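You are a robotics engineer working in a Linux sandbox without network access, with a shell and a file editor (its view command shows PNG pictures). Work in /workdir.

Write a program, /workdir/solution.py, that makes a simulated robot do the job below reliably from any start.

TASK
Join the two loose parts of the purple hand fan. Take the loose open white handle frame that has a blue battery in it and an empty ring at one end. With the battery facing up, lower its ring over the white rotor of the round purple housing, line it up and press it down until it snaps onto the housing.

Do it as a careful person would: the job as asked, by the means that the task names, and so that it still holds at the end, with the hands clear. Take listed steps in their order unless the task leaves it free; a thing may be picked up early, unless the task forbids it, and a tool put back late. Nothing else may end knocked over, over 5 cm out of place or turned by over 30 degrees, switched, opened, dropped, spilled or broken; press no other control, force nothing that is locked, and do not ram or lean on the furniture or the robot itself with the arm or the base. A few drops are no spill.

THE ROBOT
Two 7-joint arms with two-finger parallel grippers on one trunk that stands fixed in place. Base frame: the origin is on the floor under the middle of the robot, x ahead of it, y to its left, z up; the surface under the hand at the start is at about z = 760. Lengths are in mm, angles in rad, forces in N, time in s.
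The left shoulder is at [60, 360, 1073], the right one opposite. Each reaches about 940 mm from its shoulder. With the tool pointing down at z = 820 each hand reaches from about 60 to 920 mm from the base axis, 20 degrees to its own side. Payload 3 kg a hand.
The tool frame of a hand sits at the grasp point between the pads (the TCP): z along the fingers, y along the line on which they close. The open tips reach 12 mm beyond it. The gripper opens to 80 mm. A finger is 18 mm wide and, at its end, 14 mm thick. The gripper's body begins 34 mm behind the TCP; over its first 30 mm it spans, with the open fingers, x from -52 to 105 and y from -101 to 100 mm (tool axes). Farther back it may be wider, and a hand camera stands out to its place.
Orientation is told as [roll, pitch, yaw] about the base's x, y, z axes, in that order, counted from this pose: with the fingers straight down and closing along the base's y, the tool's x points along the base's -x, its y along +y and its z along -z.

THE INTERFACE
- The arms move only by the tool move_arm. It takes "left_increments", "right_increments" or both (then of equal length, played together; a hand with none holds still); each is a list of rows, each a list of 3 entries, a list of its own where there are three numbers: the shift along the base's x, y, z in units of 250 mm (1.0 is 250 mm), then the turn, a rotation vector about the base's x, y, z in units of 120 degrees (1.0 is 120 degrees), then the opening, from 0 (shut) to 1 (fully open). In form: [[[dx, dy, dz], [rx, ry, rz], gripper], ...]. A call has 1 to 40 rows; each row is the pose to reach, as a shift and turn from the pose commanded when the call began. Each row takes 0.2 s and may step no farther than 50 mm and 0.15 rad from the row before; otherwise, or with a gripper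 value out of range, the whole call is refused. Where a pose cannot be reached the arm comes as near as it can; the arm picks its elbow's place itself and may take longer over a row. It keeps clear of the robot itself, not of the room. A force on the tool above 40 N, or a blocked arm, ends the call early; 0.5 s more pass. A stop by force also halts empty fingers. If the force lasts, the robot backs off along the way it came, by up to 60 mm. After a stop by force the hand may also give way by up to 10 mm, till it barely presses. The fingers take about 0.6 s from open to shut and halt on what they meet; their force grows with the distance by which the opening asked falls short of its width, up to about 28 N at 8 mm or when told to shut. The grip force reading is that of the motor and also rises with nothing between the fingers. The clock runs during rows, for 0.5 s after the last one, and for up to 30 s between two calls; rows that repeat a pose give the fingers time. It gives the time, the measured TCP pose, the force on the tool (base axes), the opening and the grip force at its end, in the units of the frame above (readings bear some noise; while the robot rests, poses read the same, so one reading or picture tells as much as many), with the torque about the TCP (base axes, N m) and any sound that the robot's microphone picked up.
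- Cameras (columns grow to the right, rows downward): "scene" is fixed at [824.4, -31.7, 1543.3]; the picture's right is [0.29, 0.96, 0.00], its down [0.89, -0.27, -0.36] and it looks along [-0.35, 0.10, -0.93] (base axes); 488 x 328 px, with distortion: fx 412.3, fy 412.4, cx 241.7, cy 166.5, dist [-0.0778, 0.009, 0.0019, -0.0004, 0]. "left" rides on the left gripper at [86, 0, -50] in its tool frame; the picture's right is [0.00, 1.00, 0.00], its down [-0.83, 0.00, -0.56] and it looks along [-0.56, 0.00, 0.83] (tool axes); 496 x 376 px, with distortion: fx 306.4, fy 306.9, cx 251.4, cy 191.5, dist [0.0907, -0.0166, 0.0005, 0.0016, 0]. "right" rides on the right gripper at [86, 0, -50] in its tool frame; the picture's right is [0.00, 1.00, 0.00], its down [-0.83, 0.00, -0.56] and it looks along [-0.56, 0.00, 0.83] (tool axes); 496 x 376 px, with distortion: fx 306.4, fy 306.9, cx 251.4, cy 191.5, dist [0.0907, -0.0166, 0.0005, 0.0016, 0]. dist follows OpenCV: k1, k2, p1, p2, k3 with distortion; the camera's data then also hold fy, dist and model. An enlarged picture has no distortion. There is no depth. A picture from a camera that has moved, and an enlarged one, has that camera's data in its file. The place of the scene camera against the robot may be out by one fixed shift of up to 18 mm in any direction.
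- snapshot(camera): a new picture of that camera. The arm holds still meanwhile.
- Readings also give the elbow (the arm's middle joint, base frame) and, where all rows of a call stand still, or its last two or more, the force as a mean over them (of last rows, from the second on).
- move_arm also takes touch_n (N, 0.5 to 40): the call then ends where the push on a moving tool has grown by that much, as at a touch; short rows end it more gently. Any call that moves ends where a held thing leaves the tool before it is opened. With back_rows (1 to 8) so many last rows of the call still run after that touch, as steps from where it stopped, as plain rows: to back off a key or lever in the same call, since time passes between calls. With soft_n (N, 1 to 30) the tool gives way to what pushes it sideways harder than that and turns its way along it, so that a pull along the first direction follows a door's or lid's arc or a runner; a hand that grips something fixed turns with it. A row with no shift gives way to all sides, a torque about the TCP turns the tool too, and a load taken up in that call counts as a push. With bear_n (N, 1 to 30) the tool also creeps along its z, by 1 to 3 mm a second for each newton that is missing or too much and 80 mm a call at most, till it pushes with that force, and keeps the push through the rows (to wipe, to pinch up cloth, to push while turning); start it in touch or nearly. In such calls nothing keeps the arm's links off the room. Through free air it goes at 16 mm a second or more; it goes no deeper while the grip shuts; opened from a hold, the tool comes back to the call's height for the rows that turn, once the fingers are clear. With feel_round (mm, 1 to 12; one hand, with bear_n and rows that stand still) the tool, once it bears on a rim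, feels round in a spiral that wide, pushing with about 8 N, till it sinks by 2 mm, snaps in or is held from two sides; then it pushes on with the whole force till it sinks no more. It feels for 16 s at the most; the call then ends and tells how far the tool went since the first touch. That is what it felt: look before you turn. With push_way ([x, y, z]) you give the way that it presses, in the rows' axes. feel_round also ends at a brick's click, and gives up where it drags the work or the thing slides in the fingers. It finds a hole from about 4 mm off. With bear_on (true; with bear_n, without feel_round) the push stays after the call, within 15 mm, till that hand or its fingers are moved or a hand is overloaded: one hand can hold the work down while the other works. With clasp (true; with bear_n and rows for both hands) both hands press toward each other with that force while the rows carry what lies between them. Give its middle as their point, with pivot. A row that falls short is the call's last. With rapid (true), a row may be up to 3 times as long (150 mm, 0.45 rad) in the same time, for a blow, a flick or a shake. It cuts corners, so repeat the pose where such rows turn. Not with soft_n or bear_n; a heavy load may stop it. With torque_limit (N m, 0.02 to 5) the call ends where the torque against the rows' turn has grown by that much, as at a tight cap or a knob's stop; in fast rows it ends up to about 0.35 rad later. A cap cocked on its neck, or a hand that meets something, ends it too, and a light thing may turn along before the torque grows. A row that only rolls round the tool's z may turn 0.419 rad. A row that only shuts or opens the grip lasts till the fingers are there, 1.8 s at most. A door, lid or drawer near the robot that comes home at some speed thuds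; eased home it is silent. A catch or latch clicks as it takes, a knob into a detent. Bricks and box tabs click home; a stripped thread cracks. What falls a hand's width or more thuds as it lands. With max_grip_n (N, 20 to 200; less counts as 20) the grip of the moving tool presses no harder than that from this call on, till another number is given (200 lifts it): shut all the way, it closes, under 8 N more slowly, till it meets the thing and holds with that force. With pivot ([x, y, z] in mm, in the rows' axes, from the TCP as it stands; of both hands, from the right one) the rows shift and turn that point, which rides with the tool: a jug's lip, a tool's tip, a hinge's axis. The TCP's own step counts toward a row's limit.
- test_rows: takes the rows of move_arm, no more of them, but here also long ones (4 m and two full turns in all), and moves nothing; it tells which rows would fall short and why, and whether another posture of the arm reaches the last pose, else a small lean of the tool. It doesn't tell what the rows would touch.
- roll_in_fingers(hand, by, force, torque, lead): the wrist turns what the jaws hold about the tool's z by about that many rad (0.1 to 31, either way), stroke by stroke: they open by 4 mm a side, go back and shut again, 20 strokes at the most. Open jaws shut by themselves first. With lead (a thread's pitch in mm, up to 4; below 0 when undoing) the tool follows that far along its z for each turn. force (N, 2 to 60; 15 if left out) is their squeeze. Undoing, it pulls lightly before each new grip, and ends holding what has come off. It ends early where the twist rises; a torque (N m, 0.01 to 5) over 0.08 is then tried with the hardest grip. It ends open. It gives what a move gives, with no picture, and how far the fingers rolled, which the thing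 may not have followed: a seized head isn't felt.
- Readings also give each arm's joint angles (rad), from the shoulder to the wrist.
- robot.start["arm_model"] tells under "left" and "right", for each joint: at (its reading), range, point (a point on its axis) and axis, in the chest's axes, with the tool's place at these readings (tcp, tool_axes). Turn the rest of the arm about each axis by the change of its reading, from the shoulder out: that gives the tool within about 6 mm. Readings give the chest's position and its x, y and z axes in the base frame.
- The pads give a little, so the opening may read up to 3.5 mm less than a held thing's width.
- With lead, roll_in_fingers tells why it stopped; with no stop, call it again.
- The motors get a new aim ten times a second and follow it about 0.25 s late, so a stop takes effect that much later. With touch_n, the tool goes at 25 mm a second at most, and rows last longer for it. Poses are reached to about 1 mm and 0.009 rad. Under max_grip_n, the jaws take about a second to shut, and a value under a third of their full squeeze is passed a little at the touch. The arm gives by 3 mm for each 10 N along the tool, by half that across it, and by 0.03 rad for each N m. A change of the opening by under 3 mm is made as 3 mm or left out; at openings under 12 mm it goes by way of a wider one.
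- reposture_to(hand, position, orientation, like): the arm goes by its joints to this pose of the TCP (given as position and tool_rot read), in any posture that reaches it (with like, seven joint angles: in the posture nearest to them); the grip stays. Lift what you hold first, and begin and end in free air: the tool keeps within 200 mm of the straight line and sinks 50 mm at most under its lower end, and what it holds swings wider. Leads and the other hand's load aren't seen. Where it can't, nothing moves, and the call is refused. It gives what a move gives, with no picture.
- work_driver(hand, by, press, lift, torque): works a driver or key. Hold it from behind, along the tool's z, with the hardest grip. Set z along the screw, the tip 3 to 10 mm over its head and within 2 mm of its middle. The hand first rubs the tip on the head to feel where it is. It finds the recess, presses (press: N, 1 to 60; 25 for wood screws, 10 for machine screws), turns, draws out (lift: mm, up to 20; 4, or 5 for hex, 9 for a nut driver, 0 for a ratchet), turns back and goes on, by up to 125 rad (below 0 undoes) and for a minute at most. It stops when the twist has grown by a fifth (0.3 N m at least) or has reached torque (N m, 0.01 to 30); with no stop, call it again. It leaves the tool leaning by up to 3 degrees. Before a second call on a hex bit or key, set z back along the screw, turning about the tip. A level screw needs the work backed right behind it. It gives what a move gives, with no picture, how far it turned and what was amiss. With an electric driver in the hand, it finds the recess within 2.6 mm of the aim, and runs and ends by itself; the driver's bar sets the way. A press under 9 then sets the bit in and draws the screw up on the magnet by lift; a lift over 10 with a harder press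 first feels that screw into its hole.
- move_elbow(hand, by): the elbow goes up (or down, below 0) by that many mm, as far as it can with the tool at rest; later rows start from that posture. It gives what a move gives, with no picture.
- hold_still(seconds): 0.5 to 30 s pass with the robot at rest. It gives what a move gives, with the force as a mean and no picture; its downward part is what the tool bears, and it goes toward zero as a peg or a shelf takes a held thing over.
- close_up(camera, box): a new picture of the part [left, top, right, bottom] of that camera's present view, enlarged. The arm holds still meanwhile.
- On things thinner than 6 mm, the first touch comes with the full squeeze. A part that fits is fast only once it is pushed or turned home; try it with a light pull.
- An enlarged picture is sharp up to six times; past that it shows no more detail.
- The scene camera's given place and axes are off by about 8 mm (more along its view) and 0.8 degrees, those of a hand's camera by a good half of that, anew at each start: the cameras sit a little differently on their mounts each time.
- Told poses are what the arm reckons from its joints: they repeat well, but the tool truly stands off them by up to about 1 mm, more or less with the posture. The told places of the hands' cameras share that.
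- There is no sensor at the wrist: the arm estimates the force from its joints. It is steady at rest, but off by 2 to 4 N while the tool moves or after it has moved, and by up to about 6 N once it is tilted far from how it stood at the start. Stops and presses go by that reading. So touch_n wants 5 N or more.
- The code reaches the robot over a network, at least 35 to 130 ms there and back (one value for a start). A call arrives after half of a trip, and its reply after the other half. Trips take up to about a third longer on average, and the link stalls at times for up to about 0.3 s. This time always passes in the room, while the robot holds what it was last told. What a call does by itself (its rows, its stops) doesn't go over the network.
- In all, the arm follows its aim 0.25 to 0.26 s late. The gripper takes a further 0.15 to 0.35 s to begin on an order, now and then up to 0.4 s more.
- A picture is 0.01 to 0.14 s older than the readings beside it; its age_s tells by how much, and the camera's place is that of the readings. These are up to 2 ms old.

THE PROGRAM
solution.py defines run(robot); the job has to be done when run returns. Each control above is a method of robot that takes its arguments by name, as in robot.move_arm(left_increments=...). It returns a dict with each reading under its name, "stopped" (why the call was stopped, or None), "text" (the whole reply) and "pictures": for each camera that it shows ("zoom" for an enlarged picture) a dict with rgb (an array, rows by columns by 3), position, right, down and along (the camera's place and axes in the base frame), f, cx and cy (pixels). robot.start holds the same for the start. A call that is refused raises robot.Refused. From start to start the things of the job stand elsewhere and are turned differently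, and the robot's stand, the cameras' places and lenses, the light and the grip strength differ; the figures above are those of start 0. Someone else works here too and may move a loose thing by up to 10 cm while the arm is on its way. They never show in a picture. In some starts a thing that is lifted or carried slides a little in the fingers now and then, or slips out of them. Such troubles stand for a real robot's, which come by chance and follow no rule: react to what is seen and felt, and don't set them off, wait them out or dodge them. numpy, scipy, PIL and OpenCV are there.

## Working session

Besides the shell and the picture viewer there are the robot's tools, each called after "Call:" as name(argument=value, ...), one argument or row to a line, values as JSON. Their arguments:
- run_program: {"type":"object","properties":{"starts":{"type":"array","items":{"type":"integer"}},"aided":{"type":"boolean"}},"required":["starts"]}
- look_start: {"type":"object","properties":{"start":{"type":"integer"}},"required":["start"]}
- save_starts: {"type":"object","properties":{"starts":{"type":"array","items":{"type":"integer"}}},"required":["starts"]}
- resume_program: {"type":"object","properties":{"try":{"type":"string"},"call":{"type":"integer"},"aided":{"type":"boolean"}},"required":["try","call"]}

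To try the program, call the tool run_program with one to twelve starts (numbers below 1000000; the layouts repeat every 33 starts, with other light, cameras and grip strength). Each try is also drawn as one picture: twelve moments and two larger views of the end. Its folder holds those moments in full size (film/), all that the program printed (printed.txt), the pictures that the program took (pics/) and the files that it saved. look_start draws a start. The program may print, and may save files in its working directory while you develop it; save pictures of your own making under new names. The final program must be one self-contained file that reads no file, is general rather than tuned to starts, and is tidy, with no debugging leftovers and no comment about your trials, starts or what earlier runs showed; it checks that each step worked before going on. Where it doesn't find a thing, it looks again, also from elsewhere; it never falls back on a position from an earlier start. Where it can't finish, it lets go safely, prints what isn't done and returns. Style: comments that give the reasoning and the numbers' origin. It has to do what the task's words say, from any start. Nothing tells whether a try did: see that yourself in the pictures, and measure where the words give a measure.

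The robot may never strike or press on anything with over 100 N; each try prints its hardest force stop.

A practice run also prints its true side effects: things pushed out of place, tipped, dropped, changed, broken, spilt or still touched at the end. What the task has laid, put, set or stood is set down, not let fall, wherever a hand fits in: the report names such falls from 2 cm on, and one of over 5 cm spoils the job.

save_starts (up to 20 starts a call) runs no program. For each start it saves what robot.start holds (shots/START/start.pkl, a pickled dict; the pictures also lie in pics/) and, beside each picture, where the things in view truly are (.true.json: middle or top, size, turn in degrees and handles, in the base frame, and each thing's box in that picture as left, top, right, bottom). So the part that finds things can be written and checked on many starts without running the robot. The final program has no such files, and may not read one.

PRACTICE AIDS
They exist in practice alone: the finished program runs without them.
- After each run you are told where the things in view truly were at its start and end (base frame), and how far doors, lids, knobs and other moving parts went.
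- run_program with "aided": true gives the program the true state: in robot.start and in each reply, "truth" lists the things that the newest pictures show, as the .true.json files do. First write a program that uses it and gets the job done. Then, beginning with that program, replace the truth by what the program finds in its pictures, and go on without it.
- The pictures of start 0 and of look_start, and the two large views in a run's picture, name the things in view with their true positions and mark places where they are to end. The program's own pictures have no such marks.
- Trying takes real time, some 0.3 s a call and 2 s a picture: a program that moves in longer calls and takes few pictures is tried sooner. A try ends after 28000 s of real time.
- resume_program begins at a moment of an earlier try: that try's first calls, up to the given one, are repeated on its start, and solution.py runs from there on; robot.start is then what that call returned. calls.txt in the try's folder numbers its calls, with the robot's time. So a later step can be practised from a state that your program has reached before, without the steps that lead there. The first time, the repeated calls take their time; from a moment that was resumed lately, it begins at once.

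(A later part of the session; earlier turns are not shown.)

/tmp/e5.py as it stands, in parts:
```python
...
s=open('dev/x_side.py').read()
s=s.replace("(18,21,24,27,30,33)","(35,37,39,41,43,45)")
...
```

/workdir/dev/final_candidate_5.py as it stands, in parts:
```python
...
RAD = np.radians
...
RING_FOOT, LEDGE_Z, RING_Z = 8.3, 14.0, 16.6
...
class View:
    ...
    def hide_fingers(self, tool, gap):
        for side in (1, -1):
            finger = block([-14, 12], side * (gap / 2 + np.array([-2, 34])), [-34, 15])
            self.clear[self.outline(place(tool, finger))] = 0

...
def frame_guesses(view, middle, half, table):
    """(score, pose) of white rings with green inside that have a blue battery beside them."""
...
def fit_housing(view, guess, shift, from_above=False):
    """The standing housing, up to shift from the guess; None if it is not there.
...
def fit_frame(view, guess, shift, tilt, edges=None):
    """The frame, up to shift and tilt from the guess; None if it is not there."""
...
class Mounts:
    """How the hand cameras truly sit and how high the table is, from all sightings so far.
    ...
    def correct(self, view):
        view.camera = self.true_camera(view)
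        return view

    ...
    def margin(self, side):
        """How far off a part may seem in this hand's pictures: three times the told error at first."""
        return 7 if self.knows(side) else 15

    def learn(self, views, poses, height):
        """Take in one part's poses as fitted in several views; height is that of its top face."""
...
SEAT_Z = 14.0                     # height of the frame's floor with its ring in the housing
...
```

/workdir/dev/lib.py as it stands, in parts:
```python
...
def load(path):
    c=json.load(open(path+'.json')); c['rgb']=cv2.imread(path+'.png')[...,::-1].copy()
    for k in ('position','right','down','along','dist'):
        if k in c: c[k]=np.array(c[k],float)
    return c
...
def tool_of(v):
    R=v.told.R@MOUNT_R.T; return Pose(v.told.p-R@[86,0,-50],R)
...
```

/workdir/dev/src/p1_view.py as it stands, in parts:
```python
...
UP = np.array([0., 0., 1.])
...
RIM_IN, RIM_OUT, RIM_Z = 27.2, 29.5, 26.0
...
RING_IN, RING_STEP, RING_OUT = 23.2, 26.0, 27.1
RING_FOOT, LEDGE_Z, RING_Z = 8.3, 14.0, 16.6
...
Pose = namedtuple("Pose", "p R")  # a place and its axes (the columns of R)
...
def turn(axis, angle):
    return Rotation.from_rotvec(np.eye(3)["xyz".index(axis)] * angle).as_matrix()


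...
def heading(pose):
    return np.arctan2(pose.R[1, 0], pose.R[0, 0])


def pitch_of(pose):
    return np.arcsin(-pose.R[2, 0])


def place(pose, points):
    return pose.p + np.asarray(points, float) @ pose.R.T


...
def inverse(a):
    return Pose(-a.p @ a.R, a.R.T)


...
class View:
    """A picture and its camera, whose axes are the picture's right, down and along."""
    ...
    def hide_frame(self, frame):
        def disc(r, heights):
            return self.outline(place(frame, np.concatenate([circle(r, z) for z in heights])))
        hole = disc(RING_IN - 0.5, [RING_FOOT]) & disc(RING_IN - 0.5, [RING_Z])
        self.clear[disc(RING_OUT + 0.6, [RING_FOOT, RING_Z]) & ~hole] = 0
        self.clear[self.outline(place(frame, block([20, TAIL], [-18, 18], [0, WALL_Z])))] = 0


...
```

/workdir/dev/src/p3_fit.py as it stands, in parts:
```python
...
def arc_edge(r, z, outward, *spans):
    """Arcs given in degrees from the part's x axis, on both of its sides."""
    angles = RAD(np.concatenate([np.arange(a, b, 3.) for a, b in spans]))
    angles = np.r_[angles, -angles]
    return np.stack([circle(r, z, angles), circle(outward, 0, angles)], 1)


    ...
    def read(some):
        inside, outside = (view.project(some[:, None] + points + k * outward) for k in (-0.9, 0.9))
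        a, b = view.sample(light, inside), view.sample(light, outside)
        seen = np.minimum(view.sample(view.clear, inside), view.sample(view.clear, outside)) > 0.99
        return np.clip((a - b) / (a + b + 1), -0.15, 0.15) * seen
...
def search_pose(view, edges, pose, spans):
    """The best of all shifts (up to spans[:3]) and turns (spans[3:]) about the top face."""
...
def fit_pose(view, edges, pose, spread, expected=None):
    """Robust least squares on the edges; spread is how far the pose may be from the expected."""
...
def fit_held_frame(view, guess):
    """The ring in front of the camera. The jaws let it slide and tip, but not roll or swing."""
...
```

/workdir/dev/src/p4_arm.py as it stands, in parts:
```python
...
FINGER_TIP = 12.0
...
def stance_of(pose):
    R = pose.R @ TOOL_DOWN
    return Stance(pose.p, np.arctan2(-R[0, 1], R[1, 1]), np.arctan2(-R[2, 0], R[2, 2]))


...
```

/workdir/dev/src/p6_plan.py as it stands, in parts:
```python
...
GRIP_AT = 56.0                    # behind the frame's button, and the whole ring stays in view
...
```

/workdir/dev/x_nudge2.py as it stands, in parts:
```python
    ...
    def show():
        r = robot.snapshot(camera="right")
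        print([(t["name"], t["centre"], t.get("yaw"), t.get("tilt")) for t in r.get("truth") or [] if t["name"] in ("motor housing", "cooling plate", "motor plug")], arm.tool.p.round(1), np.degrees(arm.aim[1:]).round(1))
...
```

```bash
cd /workdir && cat dev/src/p4*.py
```

```text
# ---------------------------------------------------------------------------------- the arms

TOOL_DOWN = np.diag([-1., 1., -1.])
CAMERA_AT = np.array([86., 0., -50.])          # in the tool's axes
CAMERA_SLANT = np.arctan2(0.5613, 0.8277)      # a pitch of this much makes it look straight down
CAMERA_AXES = np.array([[0, 1, 0], [-0.8277, 0, -0.5613], [-0.5613, 0, 0.8277]]).T
FINGER_TIP = 12.0


class Stance(namedtuple("Stance", "p yaw pitch")):
    """A pose of the hand. Its camera looks along yaw; pitch leans the wrist that way."""

    @property
    def pose(self):
        return Pose(self.p, turn("z", self.yaw) @ turn("y", self.pitch) @ TOOL_DOWN)

    def raised(self, mm):
        return self._replace(p=self.p + mm * UP)


def stance_of(pose):
    R = pose.R @ TOOL_DOWN
    return Stance(pose.p, np.arctan2(-R[0, 1], R[1, 1]), np.arctan2(-R[2, 0], R[2, 2]))


def looking_at(point, distance, yaw, pitch):
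    """The stance that has the point in the middle of the hand camera's picture."""
    R = Stance(point, yaw, pitch).pose.R
    return Stance(point - R @ (CAMERA_AT + distance * CAMERA_AXES[:, 2]), yaw, pitch)


def corner(a, b, opposite):
    """The angle between two sides of a triangle."""
    return np.arccos(np.clip((a * a + b * b - opposite * opposite) / (2 * a * b), -1, 1))


def between(a, b, share):
    return Stance(*(x + (y - x) * share for x, y in zip(a, b)))


def path_through(stances, stride):
    """Steps short enough for one row each, without the first stance."""
    path = []
    for a, b in zip(stances, stances[1:]):
        steps = max(np.linalg.norm(b.p - a.p) / stride, np.hypot(b.yaw - a.yaw, b.pitch - a.pitch) / 0.13)
        n = int(np.ceil(steps - 1e-6))
        path += [between(a, b, k / n) for k in range(1, n + 1)]
    return path or [stances[-1]]


class Arm:
    # From the arm model: shoulder to elbow and elbow to wrist, the angles of the links' axes to
    # these lines, and the wrist's offsets across and along the tool.
    UPPER, FORE, UPPER_ANGLE, FORE_ANGLE = 326.6, 392.8, 0.255, 0.212
    WRIST_ACROSS, WRIST_ALONG = 88.0, 207.0
    LONGEST = 713.0                            # a little short of the straight arm

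    def __init__(self, robot, side):
        self.robot, self.side, self.reading = robot, side, robot.start
        model = robot.start["arm_model"][side]
        chest = Pose(np.array(robot.start["chest position"]), np.array(robot.start["chest axes"]).T)
        self.shoulder = place(chest, model["point"][0])
        self.roll_range = model["range"][6]
        # One arm is the other's mirror image: its joints 1, 3, 5 and 7 count the other way round.
        self.sense = np.sign(model["axis"][0][2])
        self.opening = min(self.read("finger_gap"), 80.)
        self.heard_snap = False
        self.adopt_reading()

    def read(self, name):
        return self.reading[f"{self.side}_{name}"]

    @property
    def tool(self):
        R = Rotation.from_euler("xyz", self.read("tool_rot")).as_matrix() @ TOOL_DOWN
        return Pose(np.array(self.read("position"), float), R)

    def azimuth(self, point):
        return np.arctan2(*(point - self.shoulder)[1::-1])

    def adopt_reading(self):
        """After a stop the pose last commanded is about where the hand stands."""
        self.aim = stance_of(self.tool)
        near = self.azimuth(self.aim.p) - self.sense * self.read("joint angles")[6]
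        self.aim = self.aim._replace(yaw=near + wrap(self.aim.yaw - near))
        self.commanded, self.settled = self.tool, False

    def posture(self, stance):
        """With the elbow on top: the distance from shoulder to wrist, and the seven joints."""
        R = stance.pose.R
        flange = stance.p - self.WRIST_ALONG * R[:, 2]
        across = way(self.azimuth(flange))
        for _ in range(5):
            reach = flange - self.WRIST_ACROSS * across - self.shoulder
            stretch = np.linalg.norm(reach)
            rise = np.arcsin(reach[2] / stretch)
            slope = rise - corner(self.FORE, stretch, self.UPPER) - self.FORE_ANGLE
            forearm = np.cos(slope) * unit(reach * [1, 1, 0]) + np.sin(slope) * UP
            across = unit(forearm - forearm @ R[:, 2] * R[:, 2])
        upper = np.pi / 2 - rise - corner(self.UPPER, stretch, self.FORE) - self.UPPER_ANGLE
        elbow_axis, wrist_axis = np.cross(UP, forearm), np.cross(forearm, R[:, 2])
        twist = np.arctan2(np.cross(elbow_axis, wrist_axis) @ forearm, elbow_axis @ wrist_axis)
        middle = np.mean(self.roll_range)
        roll = middle + wrap(self.sense * np.arctan2(across @ R[:, 1], -across @ R[:, 0]) - middle)
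        return stretch, [self.sense * np.arctan2(reach[1], reach[0]), upper, 0., np.pi / 2 - slope - upper,
                         self.sense * twist, np.arccos(forearm @ R[:, 2]), roll]

    def strain(self, stance):
        """0 for an easy pose, more for an awkward one, infinite out of reach."""
        stretch, joints = self.posture(stance)
        # Each hand keeps to its side of the parked other one; a straight wrist turns wildly.
        if (stretch > self.LONGEST or stance.p[1] * np.sign(self.shoulder[1]) < -210
                or joints[5] < 0.3 or abs(joints[4]) > 1.4):
            return np.inf
        # Near the last joint's stop the elbow has to swing aside.
        at_stop = max(self.roll_range[0] + 0.1 - joints[6], joints[6] - self.roll_range[1] + 0.1, 0)
        return max(stretch - 695, 0) / 6 + 8 * at_stop + 10 * max(0.1 - joints[1], 0)

    def reaches(self, stance):
        """Less strict than strain(), so that a planned pose still passes after a small correction."""
        stretch, joints = self.posture(stance)
        return stretch < self.LONGEST + 4 and joints[5] > 0.1

    def unwound(self, stance, sequel=None):
        """The same stance, its yaw counted so that the wrist's stop is not in the way to it or its sequel."""
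        sequel = sequel or stance
        near = self.azimuth(sequel.p) - self.sense * self.posture(sequel)[1][6]
        return stance._replace(yaw=near + wrap(stance.yaw - near))

    def facing(self, stance):
        """The same stance, its yaw counted so that the hand turns to it the short way."""
        return stance._replace(yaw=self.aim.yaw + wrap(stance.yaw - self.aim.yaw))

    def within_reach(self, stance):
        excess = self.posture(stance)[0] - self.LONGEST
        return stance._replace(p=stance.p - max(excess, 0) * way(self.azimuth(stance.p)))

    def route(self, goal, height):
        """Up to the height, across, and down to the goal."""
        start, end = (s.raised(max(height - s.p[2], 0)) for s in (self.aim, goal))
        via = [end]
        if abs(end.yaw - start.yaw) > 1:
            # A wide turn is made with the hand upright, which keeps the wrist bent.
            via = [between(start, end, k)._replace(pitch=0.) for k in (0.25, 0.75)] + via
        return [start, *[self.within_reach(s) for s in path_through([start] + via, 40)], goal]

    def travel(self, goal, height, **options):
        stop = self.move(*self.route(goal, height), **options)
        if stop:
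            raise Trouble(f"the {self.side} arm stopped on its way: {stop}")
        if self.is_twisted() and self.strain(goal) < 0.5:
            self.reading = self.robot.move_elbow(hand=self.side, by=150)

    def is_twisted(self):
        """Whether the elbow has swung aside, where the posture above no longer holds."""
        return abs(self.read("joint angles")[2]) > 0.7

    def reposture(self, stance):
        self.reading = self.robot.reposture_to(
            hand=self.side, position=list(stance.p), orientation=[0., stance.pitch, wrap(stance.yaw)],
            like=[float(angle) for angle in self.posture(stance)[1]])
        self.adopt_reading()

    def play(self, stances, opening, **options):
        rows = [[list((s.p - self.commanded.p) / 250),
                 list(Rotation.from_matrix(s.pose.R @ self.commanded.R.T).as_rotvec() / RAD(120)),
                 opening / 80] for s in stances]
        # A stop may leave the hand rolled aside, which can take more than one row to undo.
        first = np.array(rows[0][1])
        extra = int(np.linalg.norm(first) * RAD(120) / 0.145)
        rows = [[[0, 0, 0], list(first * (k + 1) / (extra + 1)), opening / 80] for k in range(extra)] + rows
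        self.reading = self.robot.move_arm(**{self.side + "_increments": rows}, **options)
        self.opening, self.aim, self.commanded = opening, stances[-1], stances[-1].pose
        fell_short = "out of reach" in self.reading["text"]
        if self.reading["stopped"] or fell_short:
            self.adopt_reading()
        elif not self.settled and np.linalg.norm(self.read("ft_force")) < 3.5:
            # The reading at a stop is some mm off; the end of the next free move tells it exactly.
            if np.linalg.norm(self.tool.p - self.commanded.p) > 1:
                self.commanded = self.tool
            self.settled = True
        self.heard_snap |= "snap" in str(self.reading.get("heard"))
        return self.reading["stopped"] or ("out of reach" if fell_short else None)

    def move(self, *stances, opening=None, stride=45., **options):
        """Go through the stances; returns why the arm stopped early, or None."""
        path = path_through((self.aim, *stances), stride)
        path.append(path[-1])                     # the arm follows late, so the last row is repeated
        for k in range(0, len(path), 20):         # 20 rows stay within half a turn
            stop = self.play(path[k:k + 20], self.opening if opening is None else opening, **options)
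            if stop:
                return stop
        return None
```

```bash
cd /workdir && cat > dev/t_seat.py <<'E'
exec(open('/workdir/dev/lib.py').read())
from multiprocessing import Pool
def held_guess(v):
    T=tool_of(v); s=stance_of(T)
    h=3.5+FINGER_TIP*np.cos(s.pitch)+9*abs(np.sin(s.pitch)); R=turn('z',s.yaw)
    return Pose(s.p-R@[GRIP_AT,0,h],R),s
def one(r):
    out=[]
    for p in sorted(glob.glob(r+'/pics/*_left.json')+glob.glob(r+'/pics/*_right.json')):
        v=View(load(p[:-5]),'right'); g,s=held_guess(v)
        if not 765<g.p[2]<783: continue
        f=fit_held_frame(v,g)
        out.append((r,os.path.basename(p)[:-5],tuple(g),s.pitch,f and (tuple(f.pose),f.share,f.count)))
    return out
if __name__=='__main__':
    runs=[r for r in sorted(glob.glob('/workdir/runs/0*')) if int(os.path.basename(r)[:3])>=32 and os.path.isdir(r+'/pics')]
    with Pool(os.cpu_count()) as P: res=sum(P.map(one,runs),[])
    pickle.dump(res,open('/tmp/seat.pkl','wb')); print(len(runs),len(res),sum(x[4] is not None for x in res))
E
nproc; time OMP_NUM_THREADS=1 python dev/t_seat.py
```

```text
2
185 228 183
real	1m11.694s
user	2m4.233s
sys	0m6.992s
```

```bash
cd /workdir && cat > dev/t_seat2.py <<'E'
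exec(open('/workdir/dev/lib.py').read())
from collections import defaultdict
res=pickle.load(open('/tmp/seat.pkl','rb'))
by=defaultdict(list)
for r,n,g,pitch,f in res:
    if f: by[r].append((n,Pose(*g),pitch,Pose(*f[0]),f[1]))
multi={r:v for r,v in by.items() if len(v)>1}
print(len(by),'runs;',len(multi),'with >1 seat picture')
for r,v in multi.items(): print(os.path.basename(r),[(n,round(float(g.p[2]),1),round(float(np.degrees(p)))) for n,g,p,_,_ in v])
E
python dev/t_seat2.py
```

```text
138 runs; 28 with >1 seat picture
032_start81 [('073_right', 776.3, -1), ('077_right', 772.2, -3)]
033_start90 [('071_right', 775.1, 0), ('075_right', 773.7, -2)]
033_start91 [('095_right', 777.6, 0), ('099_right', 772.6, 0)]
034_start92 [('073_right', 776.1, -17), ('083_right', 778.6, 0), ('104_right', 776.6, -17), ('115_right', 776.3, 0), ('125_right', 779.0, -17), ('144_right', 779.1, 0), ('154_right', 778.6, -17), ('164_right', 777.1, -17), ('173_right', 775.7, 0), ('183_right', 778.1, -17), ('211_right', 778.7, -17), ('221_right', 776.0, -17), ('230_right', 776.4, 0), ('240_right', 779.1, -17), ('268_right', 778.9, -17), ('278_right', 776.5, -17), ('287_right', 776.4, 0)]
035_start106 [('066_right', 775.4, -7), ('069_right', 772.7, -10)]
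035_start125 [('111_right', 775.8, -19), ('114_right', 771.4, -20)]
037_start23 [('120_right', 776.9, -6), ('124_right', 772.6, -6)]
038_start17 [('315_right', 775.3, 16), ('318_right', 773.6, 13)]
038_start50 [('273_right', 776.3, 0), ('276_right', 771.7, -1)]
039_start119 [('098_left', 776.3, -7), ('102_left', 772.3, -7)]
049_start68 [('120_right', 779.2, -1), ('124_right', 773.1, -2)]
050_start135 [('065_right', 776.5, -13), ('069_right', 771.8, -13)]
050_start179 [('091_right', 776.0, -1), ('095_right', 774.0, -2)]
051_start35 [('132_right', 774.2, 0), ('136_right', 772.4, -5)]
052_start143 [('071_right', 776.5, 0), ('075_right', 772.3, -1)]
052_start200 [('088_right', 775.4, 0), ('092_right', 771.6, -2)]
053_start155 [('097_right', 777.1, 14), ('101_right', 774.9, 12), ('105_right', 772.0, 9)]
053_start156 [('063_right', 777.1, 0), ('067_right', 772.3, 0)]
053_start159 [('045_left', 775.3, 14), ('049_left', 773.9, 12)]
053_start211 [('117_right', 777.2, -13), ('120_right', 772.1, -14)]
066_start236 [('066_right', 777.2, 0), ('069_right', 773.5, -1)]
074_start237 [('057_right', 777.2, 0), ('061_right', 773.3, 0)]
075_start237 [('154_right', 776.9, -4), ('157_right', 772.4, -4)]
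078_start243 [('083_right', 777.3, 0), ('087_right', 771.5, -2)]
078_start245 [('090_right', 773.6, -1), ('181_right', 776.8, -1), ('184_right', 773.7, -2)]
078_start253 [('050_right', 777.7, -1), ('054_right', 773.1, -1)]
079_start260 [('070_right', 777.5, 0), ('074_right', 771.4, 0)]
079_start261 [('068_right', 775.6, -3), ('072_right', 770.8, -5)]
```

```bash
cd /workdir && cat > dev/t_seat3.py <<'E'
exec(open('/workdir/dev/lib.py').read())
from collections import defaultdict
from multiprocessing import Pool
res=pickle.load(open('/tmp/seat.pkl','rb'))
OUTER=arc_edge(RIM_OUT,RIM_Z,1,(44,180))
def one(e):
    r,n,g,pitch,f=e
    v=View(load(r+'/pics/'+n),'right'); F=Pose(*f[0])
    v.hide_frame(F)
    ring=place(F,[0,0,RING_FOOT])
    H=Pose(ring-(14+RING_FOOT+1)*UP,turn('z',heading(F)))
    p=search_pose(v,OUTER,H,(3,3,4,0,0,0))
    fit=fit_pose(v,OUTER,p,(3,3,3,.003,.003,.01),H)
    far=place(inverse(fit.pose),place(F,[[-RING_IN,0,0],[0,0,0],[RING_IN,0,0]]))
    return r,n,far,fit.share,fit.count,np.degrees(pitch),np.degrees(pitch_of(F)),g[0][2]
if __name__=='__main__':
    es=[e for e in res if e[4] and '034_start92' not in e[0]]
    with Pool(2) as P: out=P.map(one,es)
    pickle.dump(out,open('/tmp/seat3.pkl','wb'))
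E
time OMP_NUM_THREADS=1 python dev/t_seat3.py
cat > dev/t_seat4.py <<'E'
import pickle,os,numpy as np
np.set_printoptions(precision=1,suppress=True,linewidth=200)
out=pickle.load(open('/tmp/seat3.pkl','rb'))
rows=[]
for k,o in enumerate(out):
    nxt=out[k+1] if k+1<len(out) else None
    rub=nxt and nxt[0]==o[0] and int(nxt[1][:3])-int(o[1][:3])<6
    tag='RIM' if rub else 'ok'
    if (os.path.basename(o[0]),o[1][:3]) in (('078_start245','090'),('078_start252','127'),('079_start255','108')): tag='FAIL'
    rows.append((tag,o))
for tag in ('FAIL','RIM'):
    for t,o in rows:
        if t==tag: print(t,os.path.basename(o[0]),o[1][:3],'mid',o[2][1],'far z %.1f near z %.1f'%(o[2][0,2],o[2][2,2]),'share %.2f n %d lean %.0f tip %.1f z %.1f'%o[3:])
ok=[o for t,o in rows if t=='ok']
A=np.array([np.r_[o[2][1],o[2][0,2],o[2][2,2],o[3],o[4]] for o in ok]); print(len(ok)); print(np.percentile(A,[0,2,10,50,90,98,100],axis=0))
for o in sorted(ok,key=lambda o:-o[2][1,2])[:10]: print('ok',os.path.basename(o[0]),o[1][:3],'mid',o[2][1],'far z %.1f near z %.1f'%(o[2][0,2],o[2][2,2]),'share %.2f n %d lean %.0f tip %.1f z %.1f'%o[3:])
E
python dev/t_seat4.py
```

```text
FAIL 078_start245 090 mid [-0.2  0.  15.3] far z 15.9 near z 14.7 share 1.00 n 32 lean -1 tip 1.5 z 773.6
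RIM 032_start81 073 mid [-0.3  3.1 19. ] far z 19.8 near z 18.2 share 0.00 n 7 lean -1 tip 2.1 z 776.3
RIM 033_start90 071 mid [-2.4  1.6 12.3] far z 13.1 near z 11.5 share 0.14 n 37 lean 0 tip 2.0 z 775.1
RIM 033_start91 095 mid [ 1.9  2.  11. ] far z 11.1 near z 10.9 share 0.00 n 26 lean 0 tip 0.4 z 777.6
RIM 035_start106 066 mid [ 2.6  3.  13. ] far z 14.2 near z 11.8 share 0.00 n 24 lean -7 tip 2.9 z 775.4
RIM 035_start125 111 mid [-0.3 -1.  17.1] far z 17.4 near z 16.7 share 0.98 n 45 lean -19 tip 0.8 z 775.8
RIM 037_start23 120 mid [ 0.9  1.  15. ] far z 15.1 near z 14.9 share 0.00 n 19 lean -6 tip 0.4 z 776.9
RIM 038_start17 315 mid [-0.8 -0.2 16.2] far z 17.2 near z 15.2 share 0.80 n 40 lean 16 tip 2.5 z 775.3
RIM 038_start50 273 mid [-1.1 -3.  19. ] far z 19.4 near z 18.6 share 0.00 n 12 lean -0 tip 0.9 z 776.3
RIM 039_start119 098 mid [-0.1 -1.  15. ] far z 15.3 near z 14.7 share 0.00 n 29 lean -7 tip 0.8 z 776.3
RIM 049_start68 120 mid [ 1.  -0.7 17.3] far z 17.5 near z 17.2 share 0.94 n 35 lean -1 tip 0.3 z 779.2
RIM 050_start135 065 mid [ 0.3 -0.6 17.4] far z 17.5 near z 17.2 share 0.97 n 40 lean -13 tip 0.4 z 776.5
RIM 050_start179 091 mid [-2.8  2.6 12.3] far z 13.0 near z 11.7 share 0.53 n 32 lean -1 tip 1.7 z 776.0
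RIM 051_start35 132 mid [ 0.4 -0.4 19.3] far z 21.2 near z 17.4 share 0.98 n 42 lean -0 tip 4.7 z 774.2
RIM 052_start143 071 mid [ 1.  -0.1 17.6] far z 17.8 near z 17.4 share 1.00 n 40 lean -0 tip 0.5 z 776.5
RIM 052_start200 088 mid [1.2 1.8 9.8] far z 10.5 near z 9.1 share 0.42 n 31 lean 0 tip 1.7 z 775.4
RIM 053_start155 097 mid [-0.3  0.7 17.3] far z 17.8 near z 16.9 share 0.98 n 51 lean 14 tip 1.1 z 777.1
RIM 053_start155 101 mid [-0.5  0.7 17.3] far z 18.8 near z 15.9 share 0.90 n 48 lean 12 tip 3.5 z 774.9
RIM 053_start156 063 mid [-2.1 -3.  19. ] far z 19.2 near z 18.8 share 0.00 n 14 lean 0 tip 0.6 z 777.1
RIM 053_start159 045 mid [-0.3  0.  15. ] far z 15.8 near z 14.2 share 0.00 n 17 lean 14 tip 2.1 z 775.3
RIM 053_start211 117 mid [ 1.  1. 15.] far z 15.1 near z 14.9 share 0.00 n 23 lean -13 tip 0.3 z 777.2
RIM 066_start236 066 mid [-0.1 -0.  13. ] far z 13.2 near z 12.8 share 0.00 n 18 lean 0 tip 0.6 z 777.2
RIM 074_start237 057 mid [ 1.  0. 13.] far z 13.0 near z 13.0 share 0.00 n 28 lean -0 tip 0.1 z 777.2
RIM 075_start237 154 mid [ 0.7  1.5 17.4] far z 17.5 near z 17.4 share 0.97 n 31 lean -4 tip 0.0 z 776.9
RIM 078_start243 083 mid [ 0.8 -1.  15. ] far z 15.4 near z 14.6 share 0.00 n 25 lean -0 tip 1.1 z 777.3
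RIM 078_start245 181 mid [-0.4  0.9 15.1] far z 15.7 near z 14.5 share 0.64 n 42 lean -1 tip 1.4 z 776.8
RIM 078_start253 050 mid [-2.  2. 13.] far z 13.0 near z 13.0 share 0.00 n 26 lean -1 tip 0.1 z 777.7
RIM 079_start260 070 mid [-0.  -1.1 15. ] far z 15.1 near z 14.9 share 0.00 n 26 lean 0 tip 0.3 z 777.5
RIM 079_start261 068 mid [-1.3 -0.9 11. ] far z 11.7 near z 10.3 share 0.00 n 20 lean -3 tip 1.8 z 775.6
137
[[-3.7 -3.  11.  10.9  9.6  0.   6. ]
 [-2.6 -1.1 11.  11.  10.   0.  11.7]
 [-1.  -0.3 11.  11.2 10.9  0.  21.2]
 [-0.   0.  15.1 15.2 14.7  0.9 33. ]
 [ 0.7  1.7 15.5 16.4 15.4  1.  48.4]
 [ 1.4  3.3 17.  17.6 16.9  1.  56.3]
 [ 1.9  3.7 19.  19.3 18.7  1.  63. ]]
ok 033_start98 046 mid [ 0.9  1.  19. ] far z 19.3 near z 18.7 share 0.00 n 22 lean -21 tip 0.8 z 774.5
ok 057_start155 100 mid [-0.2  0.7 17.4] far z 17.8 near z 16.9 share 0.98 n 52 lean 14 tip 1.1 z 777.2
ok 032_start82 094 mid [ 0.1 -0.4 17.1] far z 17.2 near z 17.1 share 0.49 n 43 lean 0 tip 0.2 z 774.7
ok 035_start112 280 mid [-0.3  0.  17. ] far z 17.7 near z 16.3 share 0.00 n 12 lean -23 tip 1.8 z 776.0
ok 066_start234 070 mid [-1.1  2.  17. ] far z 17.2 near z 16.8 share 0.00 n 6 lean -19 tip 0.5 z 774.7
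ok 049_start101 090 mid [-2. -3. 17.] far z 17.1 near z 16.9 share 0.00 n 15 lean -0 tip 0.3 z 775.6
ok 033_start93 048 mid [-0.1  0.  15.7] far z 16.4 near z 15.1 share 0.94 n 32 lean 19 tip 1.6 z 773.9
ok 079_start260 074 mid [-1.  -0.4 15.7] far z 17.5 near z 13.8 share 0.88 n 48 lean 0 tip 4.6 z 771.4
ok 051_start35 136 mid [-0.5  0.1 15.6] far z 16.6 near z 14.6 share 0.96 n 49 lean -5 tip 2.5 z 772.4
ok 038_start17 318 mid [-0.5 -0.2 15.6] far z 16.9 near z 14.4 share 0.92 n 37 lean 13 tip 3.1 z 773.6
real	0m3.196s
user	0m4.955s
sys	0m0.646s
```

```bash
cd /workdir && python - <<'E'
exec(open('dev/t_seat.py').read().split("def one")[0])
res=pickle.load(open('/tmp/seat.pkl','rb'))
for e in res:
    if '078_' in e[0] or '079_' in e[0]:
        if e[4] is None or e[0][-3:] in ('252','255'): print(e[0][-12:],e[1],round(e[2][0][2],1),round(np.degrees(e[3])),e[4] and e[4][1:])
print(sum(e[4] is None for e in res))
for r,n in (('078_start252','121'),('078_start252','127'),('079_start255','102'),('079_start255','108')):
    v=View(load(f'runs/{r}/pics/{n}_right'),'right'); g,s=held_guess(v); f=fit_held_frame(v,g)
    print(r,n,show(g),np.degrees(s.pitch),f and (show(f.pose),f.share,f.count))
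E
```

```text
078_start245 117_right 769.1 14 None
078_start251 048_left 775.1 -7 None
078_start252 127_right 774.9 -1 None
078_start252 158_right 769.7 14 None
078_start252 216_right 775.6 0 None
079_start254 032_right 774.2 -1 None
079_start255 108_right 775.2 0 None
079_start255 134_right 769.1 14 None
079_start257 088_right 775.0 -17 None
079_start263 043_left 774.3 -16 None
45
078_start252 121 [ 816.47 -214.26  814.5     0.      0.    156.79] -0.1510457409664283 (array([ 817.39, -217.05,  822.88,    0.1 ,   -1.58,  156.79]), np.float64(0.6235294117647059), 170)
078_start252 127 [ 817.2  -213.93  774.9     0.      0.    156.31] -0.5975139965429451 None
079_start255 102 [ 804.28 -284.06  815.39    0.      0.    145.24] 0.004741950337180843 None
079_start255 108 [ 805.44 -282.71  775.23    0.      0.    145.73] -0.023873596725189943 None
```

```bash
cd /workdir && python - <<'E'
import cv2,numpy as np,glob
def crop(r,p,c,h=75,S=3):
    f=glob.glob(f'runs/{r}/pics/{p}_*.png')[0]; im=cv2.imread(f)
    im=cv2.getRectSubPix(im,(2*h,2*h),c); im=cv2.resize(im,(450,450),interpolation=cv2.INTER_CUBIC); cv2.putText(im,r[-3:]+' '+p,(5,22),0,0.7,(0,255,255),2); return im
t=[crop('078_start245','095',(255,145)),crop('078_start245','110',(228,72),58),crop('078_start245','189',(255,145)),
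   crop('078_start252','132',(280,150)),crop('079_start255','113',(263,140)),crop('079_start255','127',(267,65),58)]
cv2.imwrite('dev/m.png',np.vstack([np.hstack(t[:3]),np.hstack(t[3:])]))
E
```

```text
(no output)
```

View /workdir/dev/m.png

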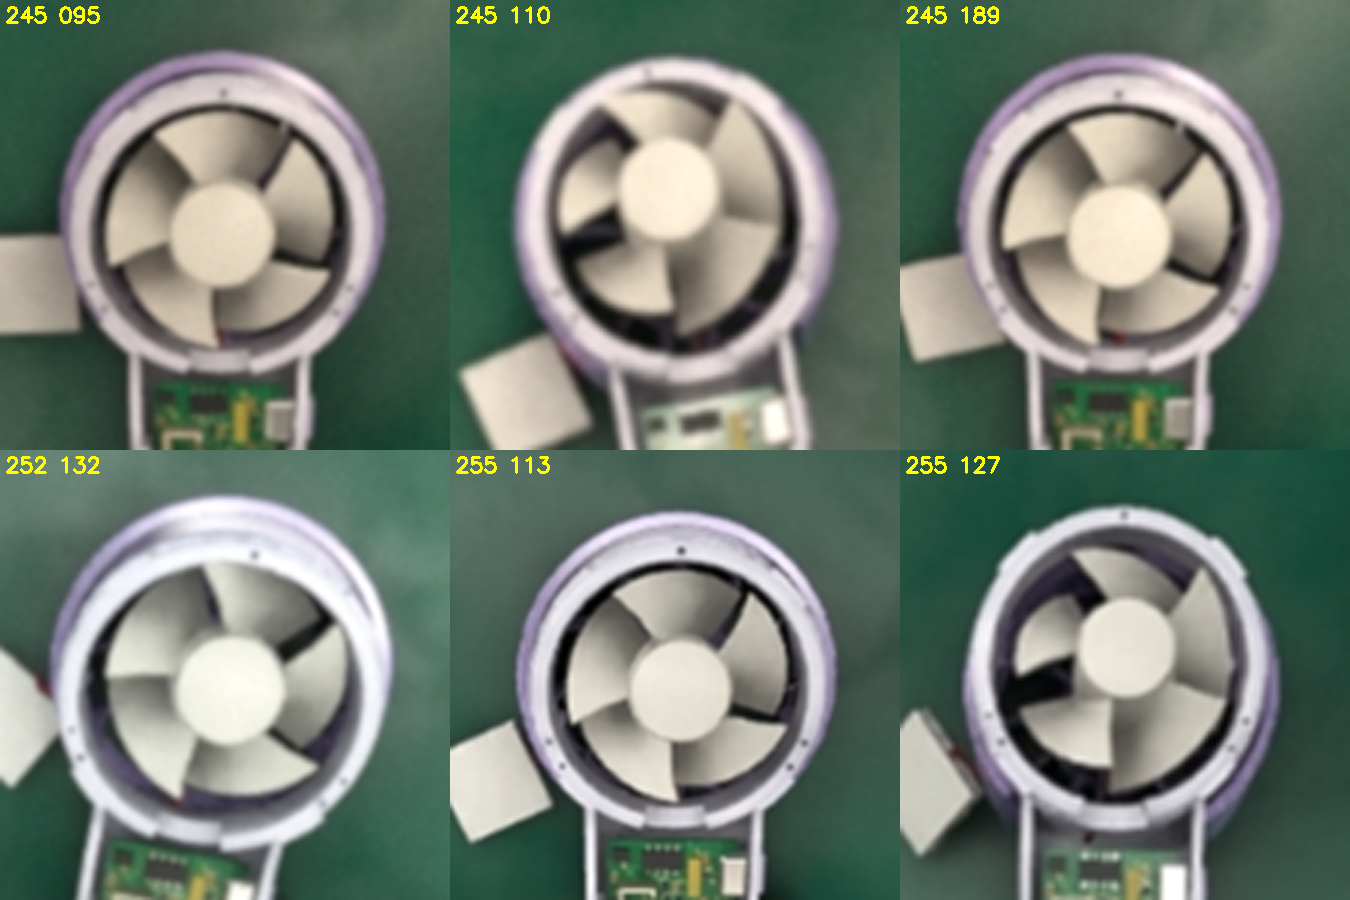

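```bash
cd /workdir && cat > solution.py <<'E'
def run(robot):
    s=robot.start
    print(s['text'][:900])
    r=robot.snapshot(camera='right')
    for t in r.get('truth') or []:
        if t['name'] in ('motor housing','handle frame','cooling plate','motor plug'): print(t['name'],t['centre'],t['yaw'],t['tilt'])
E
```

```text
(no output)
```

Call:
resume_program(
  try="078_start245",
  call=78,
  aided=true,
)

```text
start 245: the program ran to its end; ended at 172 s after 1 calls; force stops 0; side effects: rotor is still touched; frame is still touched; picture: runs/080_start245/film.png
truly, at the start (base frame, mm): motor housing middle [853.0, -266.0, 773.0], turned -25.0 degrees; small screw middle [515.0, -414.0, 761.0], turned 16.0 degrees; square hanging loop middle [629.0, -226.0, 761.0], turned 159.0 degrees; small screw middle [521.0, -438.0, 761.0], turned 36.0 degrees; battery cell middle [768.0, 38.0, 772.0], turned -135.0 degrees; small screw middle [505.0, -445.0, 761.0], turned -159.0 degrees; small screw middle [529.0, -442.0, 761.0], turned -109.0 degrees; small screw middle [525.0, -444.0, 761.0], turned -123.0 degrees; small screw middle [518.0, -451.0, 761.0], turned -118.0 degrees; small screw middle [523.0, -453.0, 761.0], turned 50.0 degrees; small screw middle [530.0, -451.0, 761.0], turned 71.0 degrees; small screw middle [504.0, -459.0, 761.0], turned 36.0 degrees; small screw middle [536.0, -452.0, 761.0], turned 28.0 degrees; small screw middle [527.0, -458.0, 761.0], turned -23.0 degrees; small screw middle [518.0, -462.0, 761.0], turned 115.0 degrees; small screw middle [537.0, -458.0, 761.0], turned 142.0 degrees
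truly, at the end (base frame, mm): motor housing middle [856.0, -250.0, 774.0], turned -3.0 degrees; fan rotor middle [857.0, -250.0, 794.0], turned to 1.1 degrees (shut 0.0, open 360.0); cooling plate middle [816.0, -267.0, 762.0], turned -81.0 degrees; handle frame middle [853.0, -302.0, 785.0], turned -4.0 degrees; battery cell middle [851.0, -337.0, 786.0], turned -6.0 degrees; handle frame middle [914.0, -149.0, 781.0], turned -115.0 degrees; rear shell middle [914.0, -149.0, 793.0], turned -115.0 degrees; fan rotor middle [960.0, -171.0, 796.0], turned to -0.0 degrees (shut 0.0, open 360.0); hand fan middle [962.0, -172.0, 776.0], turned -115.0 degrees; round hanging loop middle [835.0, -112.0, 769.0], turned -115.0 degrees; screw tray middle [745.0, -360.0, 773.0], turned -131.0 degrees; cooling plate middle [949.0, -134.0, 762.0], turned -153.0 degrees; rear shell middle [978.0, -412.0, 779.0], turned -135.0 degrees; screw tray middle [670.0, -408.0, 773.0], turned -129.0 degrees; rear shell middle [1057.0, 14.0, 784.0], turned 69.0 degrees; rear shell middle [734.0, 622.0, 663.0], turned 135.0 degrees
truly, parts that move: fan rotor turns from 0 (shut) to 360 (open) degrees: 0 at the start, 0 to 0 on the way, 0 at the end; fan rotor turns from 0 (shut) to 360 (open) degrees: -0 at the start, -0 to -0 on the way, -0 at the end; long carton flap turns from 0 (shut) to 180 (open) degrees: 215.6 at the start, 215.6 to 215.6 on the way, 215.6 at the end; fan rotor turns from 0 (shut) to 360 (open) degrees: 0 at the start, 0 to 0 on the way, 0 at the end; fan rotor turns from 0 (shut) to 360 (open) degrees: -0 at the start, -0 to -0 on the way, 0 at the end; fan rotor turns from 0 (shut) to 360 (open) degrees: 0.1 at the start, 0.1 to 0.1 on the way, 0.1 at the end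; fan rotor turns from 0 (shut) to 360 (open) degrees: -0 at the start, -0 to -0 on the way, -0 at the end; fan rotor turns from 0 (shut) to 360 (open) degrees: 1.1 at the start, 1.1 to 1.1 on the way, 1.1 at the end
time: 171.8
left_position: [576.6, 548.4, 1030.0]
left_tool_rot: [0.0, -0.003, 0.345]
left_ft_force: [0.7, 1.0, 0.2]
left_moment: [0.11, 0.2, -0.02]
left_finger_gap: 79.9
left_grasp_force: 0.0
left_joint angles: [-0.15, 0.049, -0.202, 2.121, 0.012, 0.969, -0.012]
left_elbow: [153.0, 391.1, 1384.7]
right_position: [852.6, -252.0, 802.2]
right_tool_rot: [0.026, 0.003, -1.571]
right_ft_force: [-1.0, 1.2, 4.3]
right_moment: [-0.13, -0.04, 0.15]
right_finger_gap: 46.4
right_grasp_force: 1.0
right_joint angles: [0.379, 1.307, -0.567, 0.768, 0.6, 1.159, 1.532]
right_elbow: [376.9, -282.0, 1088.0]
right joints allow a turn about the tool's z of: [0.524, -5.411]
chest position: [-0.1, 0.3, 1072.9]
chest axes: [[1.0, 0.0, 0.0002], [0.0, 1.0, 0.0], [-0.0002, 0.0, 1.0]]
stopped in row 18 (right hand): the force on the tool changed by as much as was asked; the commanded pose now lies on the row's lin
motor housing [856.0, -250.0, 774.0] -3.0 2
cooling plate [816.0, -267.0, 762.0] -81.0 3
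handle frame [853.0, -302.0, 785.0] -4.0 4
handle frame [914.0, -149.0, 781.0] -115.0 7
cooling plate [949.0, -134.0, 762.0] -153.0 0
```

```bash
cd /workdir && cat > solution.py <<'E'
def run(robot):
    s=robot.start
    print([l for l in s['text'].split('\n') if l.startswith(('right_pos','right_tool','right_ft','right_fing','stopped'))])
    r=robot.snapshot(camera='right')
    for t in r.get('truth') or []:
        if t['name'] in ('motor housing','handle frame','cooling plate','motor plug'): print(t['name'],t['centre'],t['yaw'],t['tilt'])
E
```

```text
(no output)
```

Call:
resume_program(
  try="078_start245",
  call=77,
  aided=true,
)

```text
start 245: the program ran to its end; ended at 168 s after 1 calls; force stops 0; side effects: none; picture: runs/081_start245/film.png
truly, at the start (base frame, mm): motor housing middle [853.0, -266.0, 773.0], turned -25.0 degrees; small screw middle [515.0, -414.0, 761.0], turned 16.0 degrees; square hanging loop middle [629.0, -226.0, 761.0], turned 159.0 degrees; small screw middle [521.0, -438.0, 761.0], turned 36.0 degrees; battery cell middle [768.0, 38.0, 772.0], turned -135.0 degrees; small screw middle [505.0, -445.0, 761.0], turned -159.0 degrees; small screw middle [529.0, -442.0, 761.0], turned -109.0 degrees; small screw middle [525.0, -444.0, 761.0], turned -123.0 degrees; small screw middle [518.0, -451.0, 761.0], turned -118.0 degrees; small screw middle [523.0, -453.0, 761.0], turned 50.0 degrees; small screw middle [530.0, -451.0, 761.0], turned 71.0 degrees; small screw middle [504.0, -459.0, 761.0], turned 36.0 degrees; small screw middle [536.0, -452.0, 761.0], turned 28.0 degrees; small screw middle [527.0, -458.0, 761.0], turned -23.0 degrees; small screw middle [518.0, -462.0, 761.0],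 turned 115.0 degrees; small screw middle [537.0, -458.0, 761.0], turned 142.0 degrees
truly, at the end (base frame, mm): motor housing middle [849.0, -253.0, 773.0], turned 0.0 degrees; fan rotor middle [849.0, -253.0, 793.0], turned to -0.0 degrees (shut 0.0, open 360.0); cooling plate middle [808.0, -269.0, 762.0], turned -87.0 degrees; handle frame middle [849.0, -305.0, 780.0], turned 0.0 degrees; battery cell middle [849.0, -340.0, 777.0], turned 0.0 degrees; rear shell middle [914.0, -149.0, 793.0], turned -115.0 degrees; handle frame middle [914.0, -149.0, 781.0], turned -115.0 degrees; small screw middle [754.0, -333.0, 780.0], turned -61.0 degrees; small screw middle [750.0, -330.0, 780.0], turned -52.0 degrees; small screw middle [746.0, -326.0, 780.0], turned -74.0 degrees; small screw middle [750.0, -337.0, 780.0], turned -73.0 degrees; small screw middle [746.0, -334.0, 780.0], turned -106.0 degrees; small screw middle [735.0, -317.0, 780.0], turned -133.0 degrees; small screw middle [743.0, -330.0, 780.0], turned -101.0 degrees; small screw middle [731.0, -313.0, 780.0], turned -82.0 degrees; small screw middle [739.0, -327.0, 780.0], turned -120.0 degrees
truly, parts that move: fan rotor turns from 0 (shut) to 360 (open) degrees: 0 at the start, 0 to 0 on the way, 0 at the end; fan rotor turns from 0 (shut) to 360 (open) degrees: -0 at the start, -0 to -0 on the way, -0 at the end; long carton flap turns from 0 (shut) to 180 (open) degrees: 215.6 at the start, 215.6 to 215.6 on the way, 215.6 at the end; fan rotor turns from 0 (shut) to 360 (open) degrees: 0 at the start, 0 to 0 on the way, 0 at the end; fan rotor turns from 0 (shut) to 360 (open) degrees: -0 at the start, -0 to -0 on the way, -0 at the end; fan rotor turns from 0 (shut) to 360 (open) degrees: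 0.1 at the start, 0.1 to 0.1 on the way, 0.1 at the end; fan rotor turns from 0 (shut) to 360 (open) degrees: -0 at the start, -0 to -0 on the way, -0 at the end
['right_position: [848.4, -253.0, 811.3]', 'right_tool_rot: [0.0, 0.002, -1.573]', 'right_ft_force: [-0.9, 1.4, 0.6]', 'right_finger_gap: 45.9']
motor housing [849.0, -253.0, 773.0] 0.0 0
cooling plate [808.0, -269.0, 762.0] -87.0 0
handle frame [849.0, -305.0, 780.0] 0.0 7
handle frame [914.0, -149.0, 781.0] -115.0 7
```

```bash
cd /workdir && cp dev/final_candidate_5.py solution.py && cat > dev/t_cal.py <<'E'
exec(open('/workdir/dev/t_seat.py').read().split("def one")[0])
def V(r,n,M,side='right'):
    return M.correct(View(load(glob.glob(f'runs/{r}/pics/{n}_*.json')[0][:-5]),side))
def st(M): return ('R',M.offsets['right']*[1,1,1,57,57,57],'table',round(M.table,2))
def housing(r,a,b,M,xy):
    v=V(r,a,M); f=fit_housing(v,Pose(np.r_[xy,M.table],np.eye(3)),M.margin('right')+2,True)
    w=V(r,b,M); g=fit_housing(w,f.pose,M.margin('right')); H=M.learn([v,w],[f.pose,g.pose],RIM_Z); print('housing',show(f.pose),'->',show(H),*st(M)); return H
def frame(r,n,M,side='right'):
    v=V(r,n,M,side); v.hide_fingers(tool_of(v),80)
    g=frame_guesses(v,v.camera.p,150,M.table)[0][1]
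    f=fit_frame(v,g,7,0); t=fit_frame(v,g,7,RAD(6))
    print('frame',show(f.pose),round(f.share,2),' tilt-free',show(t.pose),round(t.share,2)); return v,f
def seat(r,ns,M,H):
    for n in ns:
        v=V(r,n,M); g,s=held_guess(v); f=fit_held_frame(v,g)
        if f is None: print(n,None); continue
        v.hide_frame(f.pose); v.hide_fingers(tool_of(v),33.4); h=fit_housing(v,H,2)
        print(' ',n,'ring',show(f.pose),round(f.share,2),'check %.2f'%(place(f.pose,[RING_IN,0,0])[2]-M.table-SEAT_Z),'housing',h and show(h.pose))
if __name__=='__main__':
    r='079_start255'; M=Mounts()
    H=housing(r,'011','015',M,[805,-283])
    v,f=frame(r,'057',M); M.learn([v],[f.pose],RING_Z); print(*st(M))
    H=housing(r,'083','086',M,[805,-283])
    print('clean:'); seat(r,['102','108'],M,H)
    v,f=frame(r,'095',M); M.learn([v],[f.pose],RING_Z); print(*st(M))
    print('as run:'); seat(r,['102','108'],M,H)
    r='078_start252'; M=Mounts()
    H=housing(r,'011','015',M,[817,-214])
    v,f=frame(r,'062',M); M.learn([v],[f.pose],RING_Z); print(*st(M))
    H=housing(r,'093','097',M,[817,-214])
    print('clean:'); seat(r,['121','127'],M,H)
    v,f=frame(r,'114',M); M.learn([v],[f.pose],RING_Z); print(*st(M))
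    print('as run:'); seat(r,['121','127'],M,H)
E
python dev/t_cal.py
```

```text
housing [ 812.27 -279.84  759.68   -0.      0.    145.7 ] -> [ 804.69 -283.22  759.91    0.      0.    145.67] R [-7.15  3.18 -0.38 -0.06 -0.13  0.  ] table 759.91
frame [ 809.86 -189.19  760.2    -0.01   -0.04  135.12] 0.87  tilt-free [ 809.77 -188.75  760.23   -1.29   -1.74  134.97] 0.94
R [-7.14  3.13 -0.28 -0.07 -0.13  0.  ] table 759.92
housing [ 804.76 -283.24  759.49   -0.01    0.    145.46] -> [ 804.86 -283.16  759.98    0.      0.    145.46] R [-7.16  3.08 -0.49 -0.08 -0.14  0.  ] table 759.98
clean:
  102 ring [ 804.5  -284.66  814.93   -0.24    0.35  145.24] 0.98 check 40.80 housing [ 804.56 -283.29  759.83   -0.01   -0.    145.46]
  108 ring [ 805.58 -283.29  774.81   -0.13    0.16  145.73] 0.92 check 0.77 housing None
frame [ 780.04 -224.23  760.12   -0.     -0.04  138.95] 0.89  tilt-free [ 779.87 -223.92  760.02   -0.64   -1.5   138.85] 0.9
R [-7.16  3.06 -0.46 -0.08 -0.14  0.  ] table 759.98
as run:
  102 ring [ 804.5  -284.65  814.9    -0.24    0.34  145.24] 0.98 check 40.78 housing [ 804.56 -283.28  759.8    -0.01   -0.    145.46]
  108 ring [ 805.58 -283.29  774.79   -0.13    0.15  145.73] 0.92 check 0.74 housing None
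housing [ 819.12 -216.81  768.9     0.      0.    156.78] -> [ 816.6  -214.31  760.32    0.      0.    156.77] R [-2.39 -2.36  8.52  0.04 -0.04 -0.  ] table 760.32
frame [ 787.28   33.4   760.72   -0.01   -0.03 -134.43] 0.84  tilt-free [ 786.94   33.42  760.66   -1.37   -1.1  -134.46] 0.88
R [-2.39 -2.43  8.66  0.02 -0.05 -0.  ] table 760.33
housing [ 816.62 -214.37  760.36   -0.      0.    156.53] -> [ 816.5  -214.27  760.33    0.      0.    156.53] R [-2.45 -2.48  8.65  0.02 -0.05  0.  ] table 760.33
clean:
  121 ring [ 816.46 -214.44  815.29   -0.27    0.37  156.79] 0.98 check 40.82 housing [ 816.46 -214.41  760.49   -0.01    0.    156.53]
  127 ring [ 816.98 -214.08  775.36   -0.13   -0.3   156.31] 0.86 check 1.16 housing None
frame [ 797.19  -48.7   760.61   -0.02   -0.04 -164.17] 0.79  tilt-free [ 796.79  -48.43  760.55   -2.07   -1.37 -164.22] 0.85
R [-2.45 -2.52  8.7   0.01 -0.05  0.  ] table 760.33
as run:
  121 ring [ 816.45 -214.44  815.24   -0.27    0.35  156.79] 0.98 check 40.77 housing [ 816.45 -214.41  760.44   -0.01    0.    156.53]
  127 ring [ 816.98 -214.07  775.31   -0.13   -0.31  156.31] 0.86 check 1.11 housing None
```

```bash
cd /workdir && cat > dev/x_state.py <<'E'
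def run(robot):
    s=robot.start
    print([l for l in s['text'].split('\n') if l.startswith(('right_pos','right_tool','right_ft','right_mom','right_fing','right_joint','stopped'))])
    r=robot.snapshot(camera='right')
    for t in r.get('truth') or []:
        if t['name'] in ('motor housing','handle frame','cooling plate','motor plug'): print(t['name'],t['centre'],t['yaw'],t['tilt'])
E
cp dev/x_state.py solution.py
```

```text
(no output)
```

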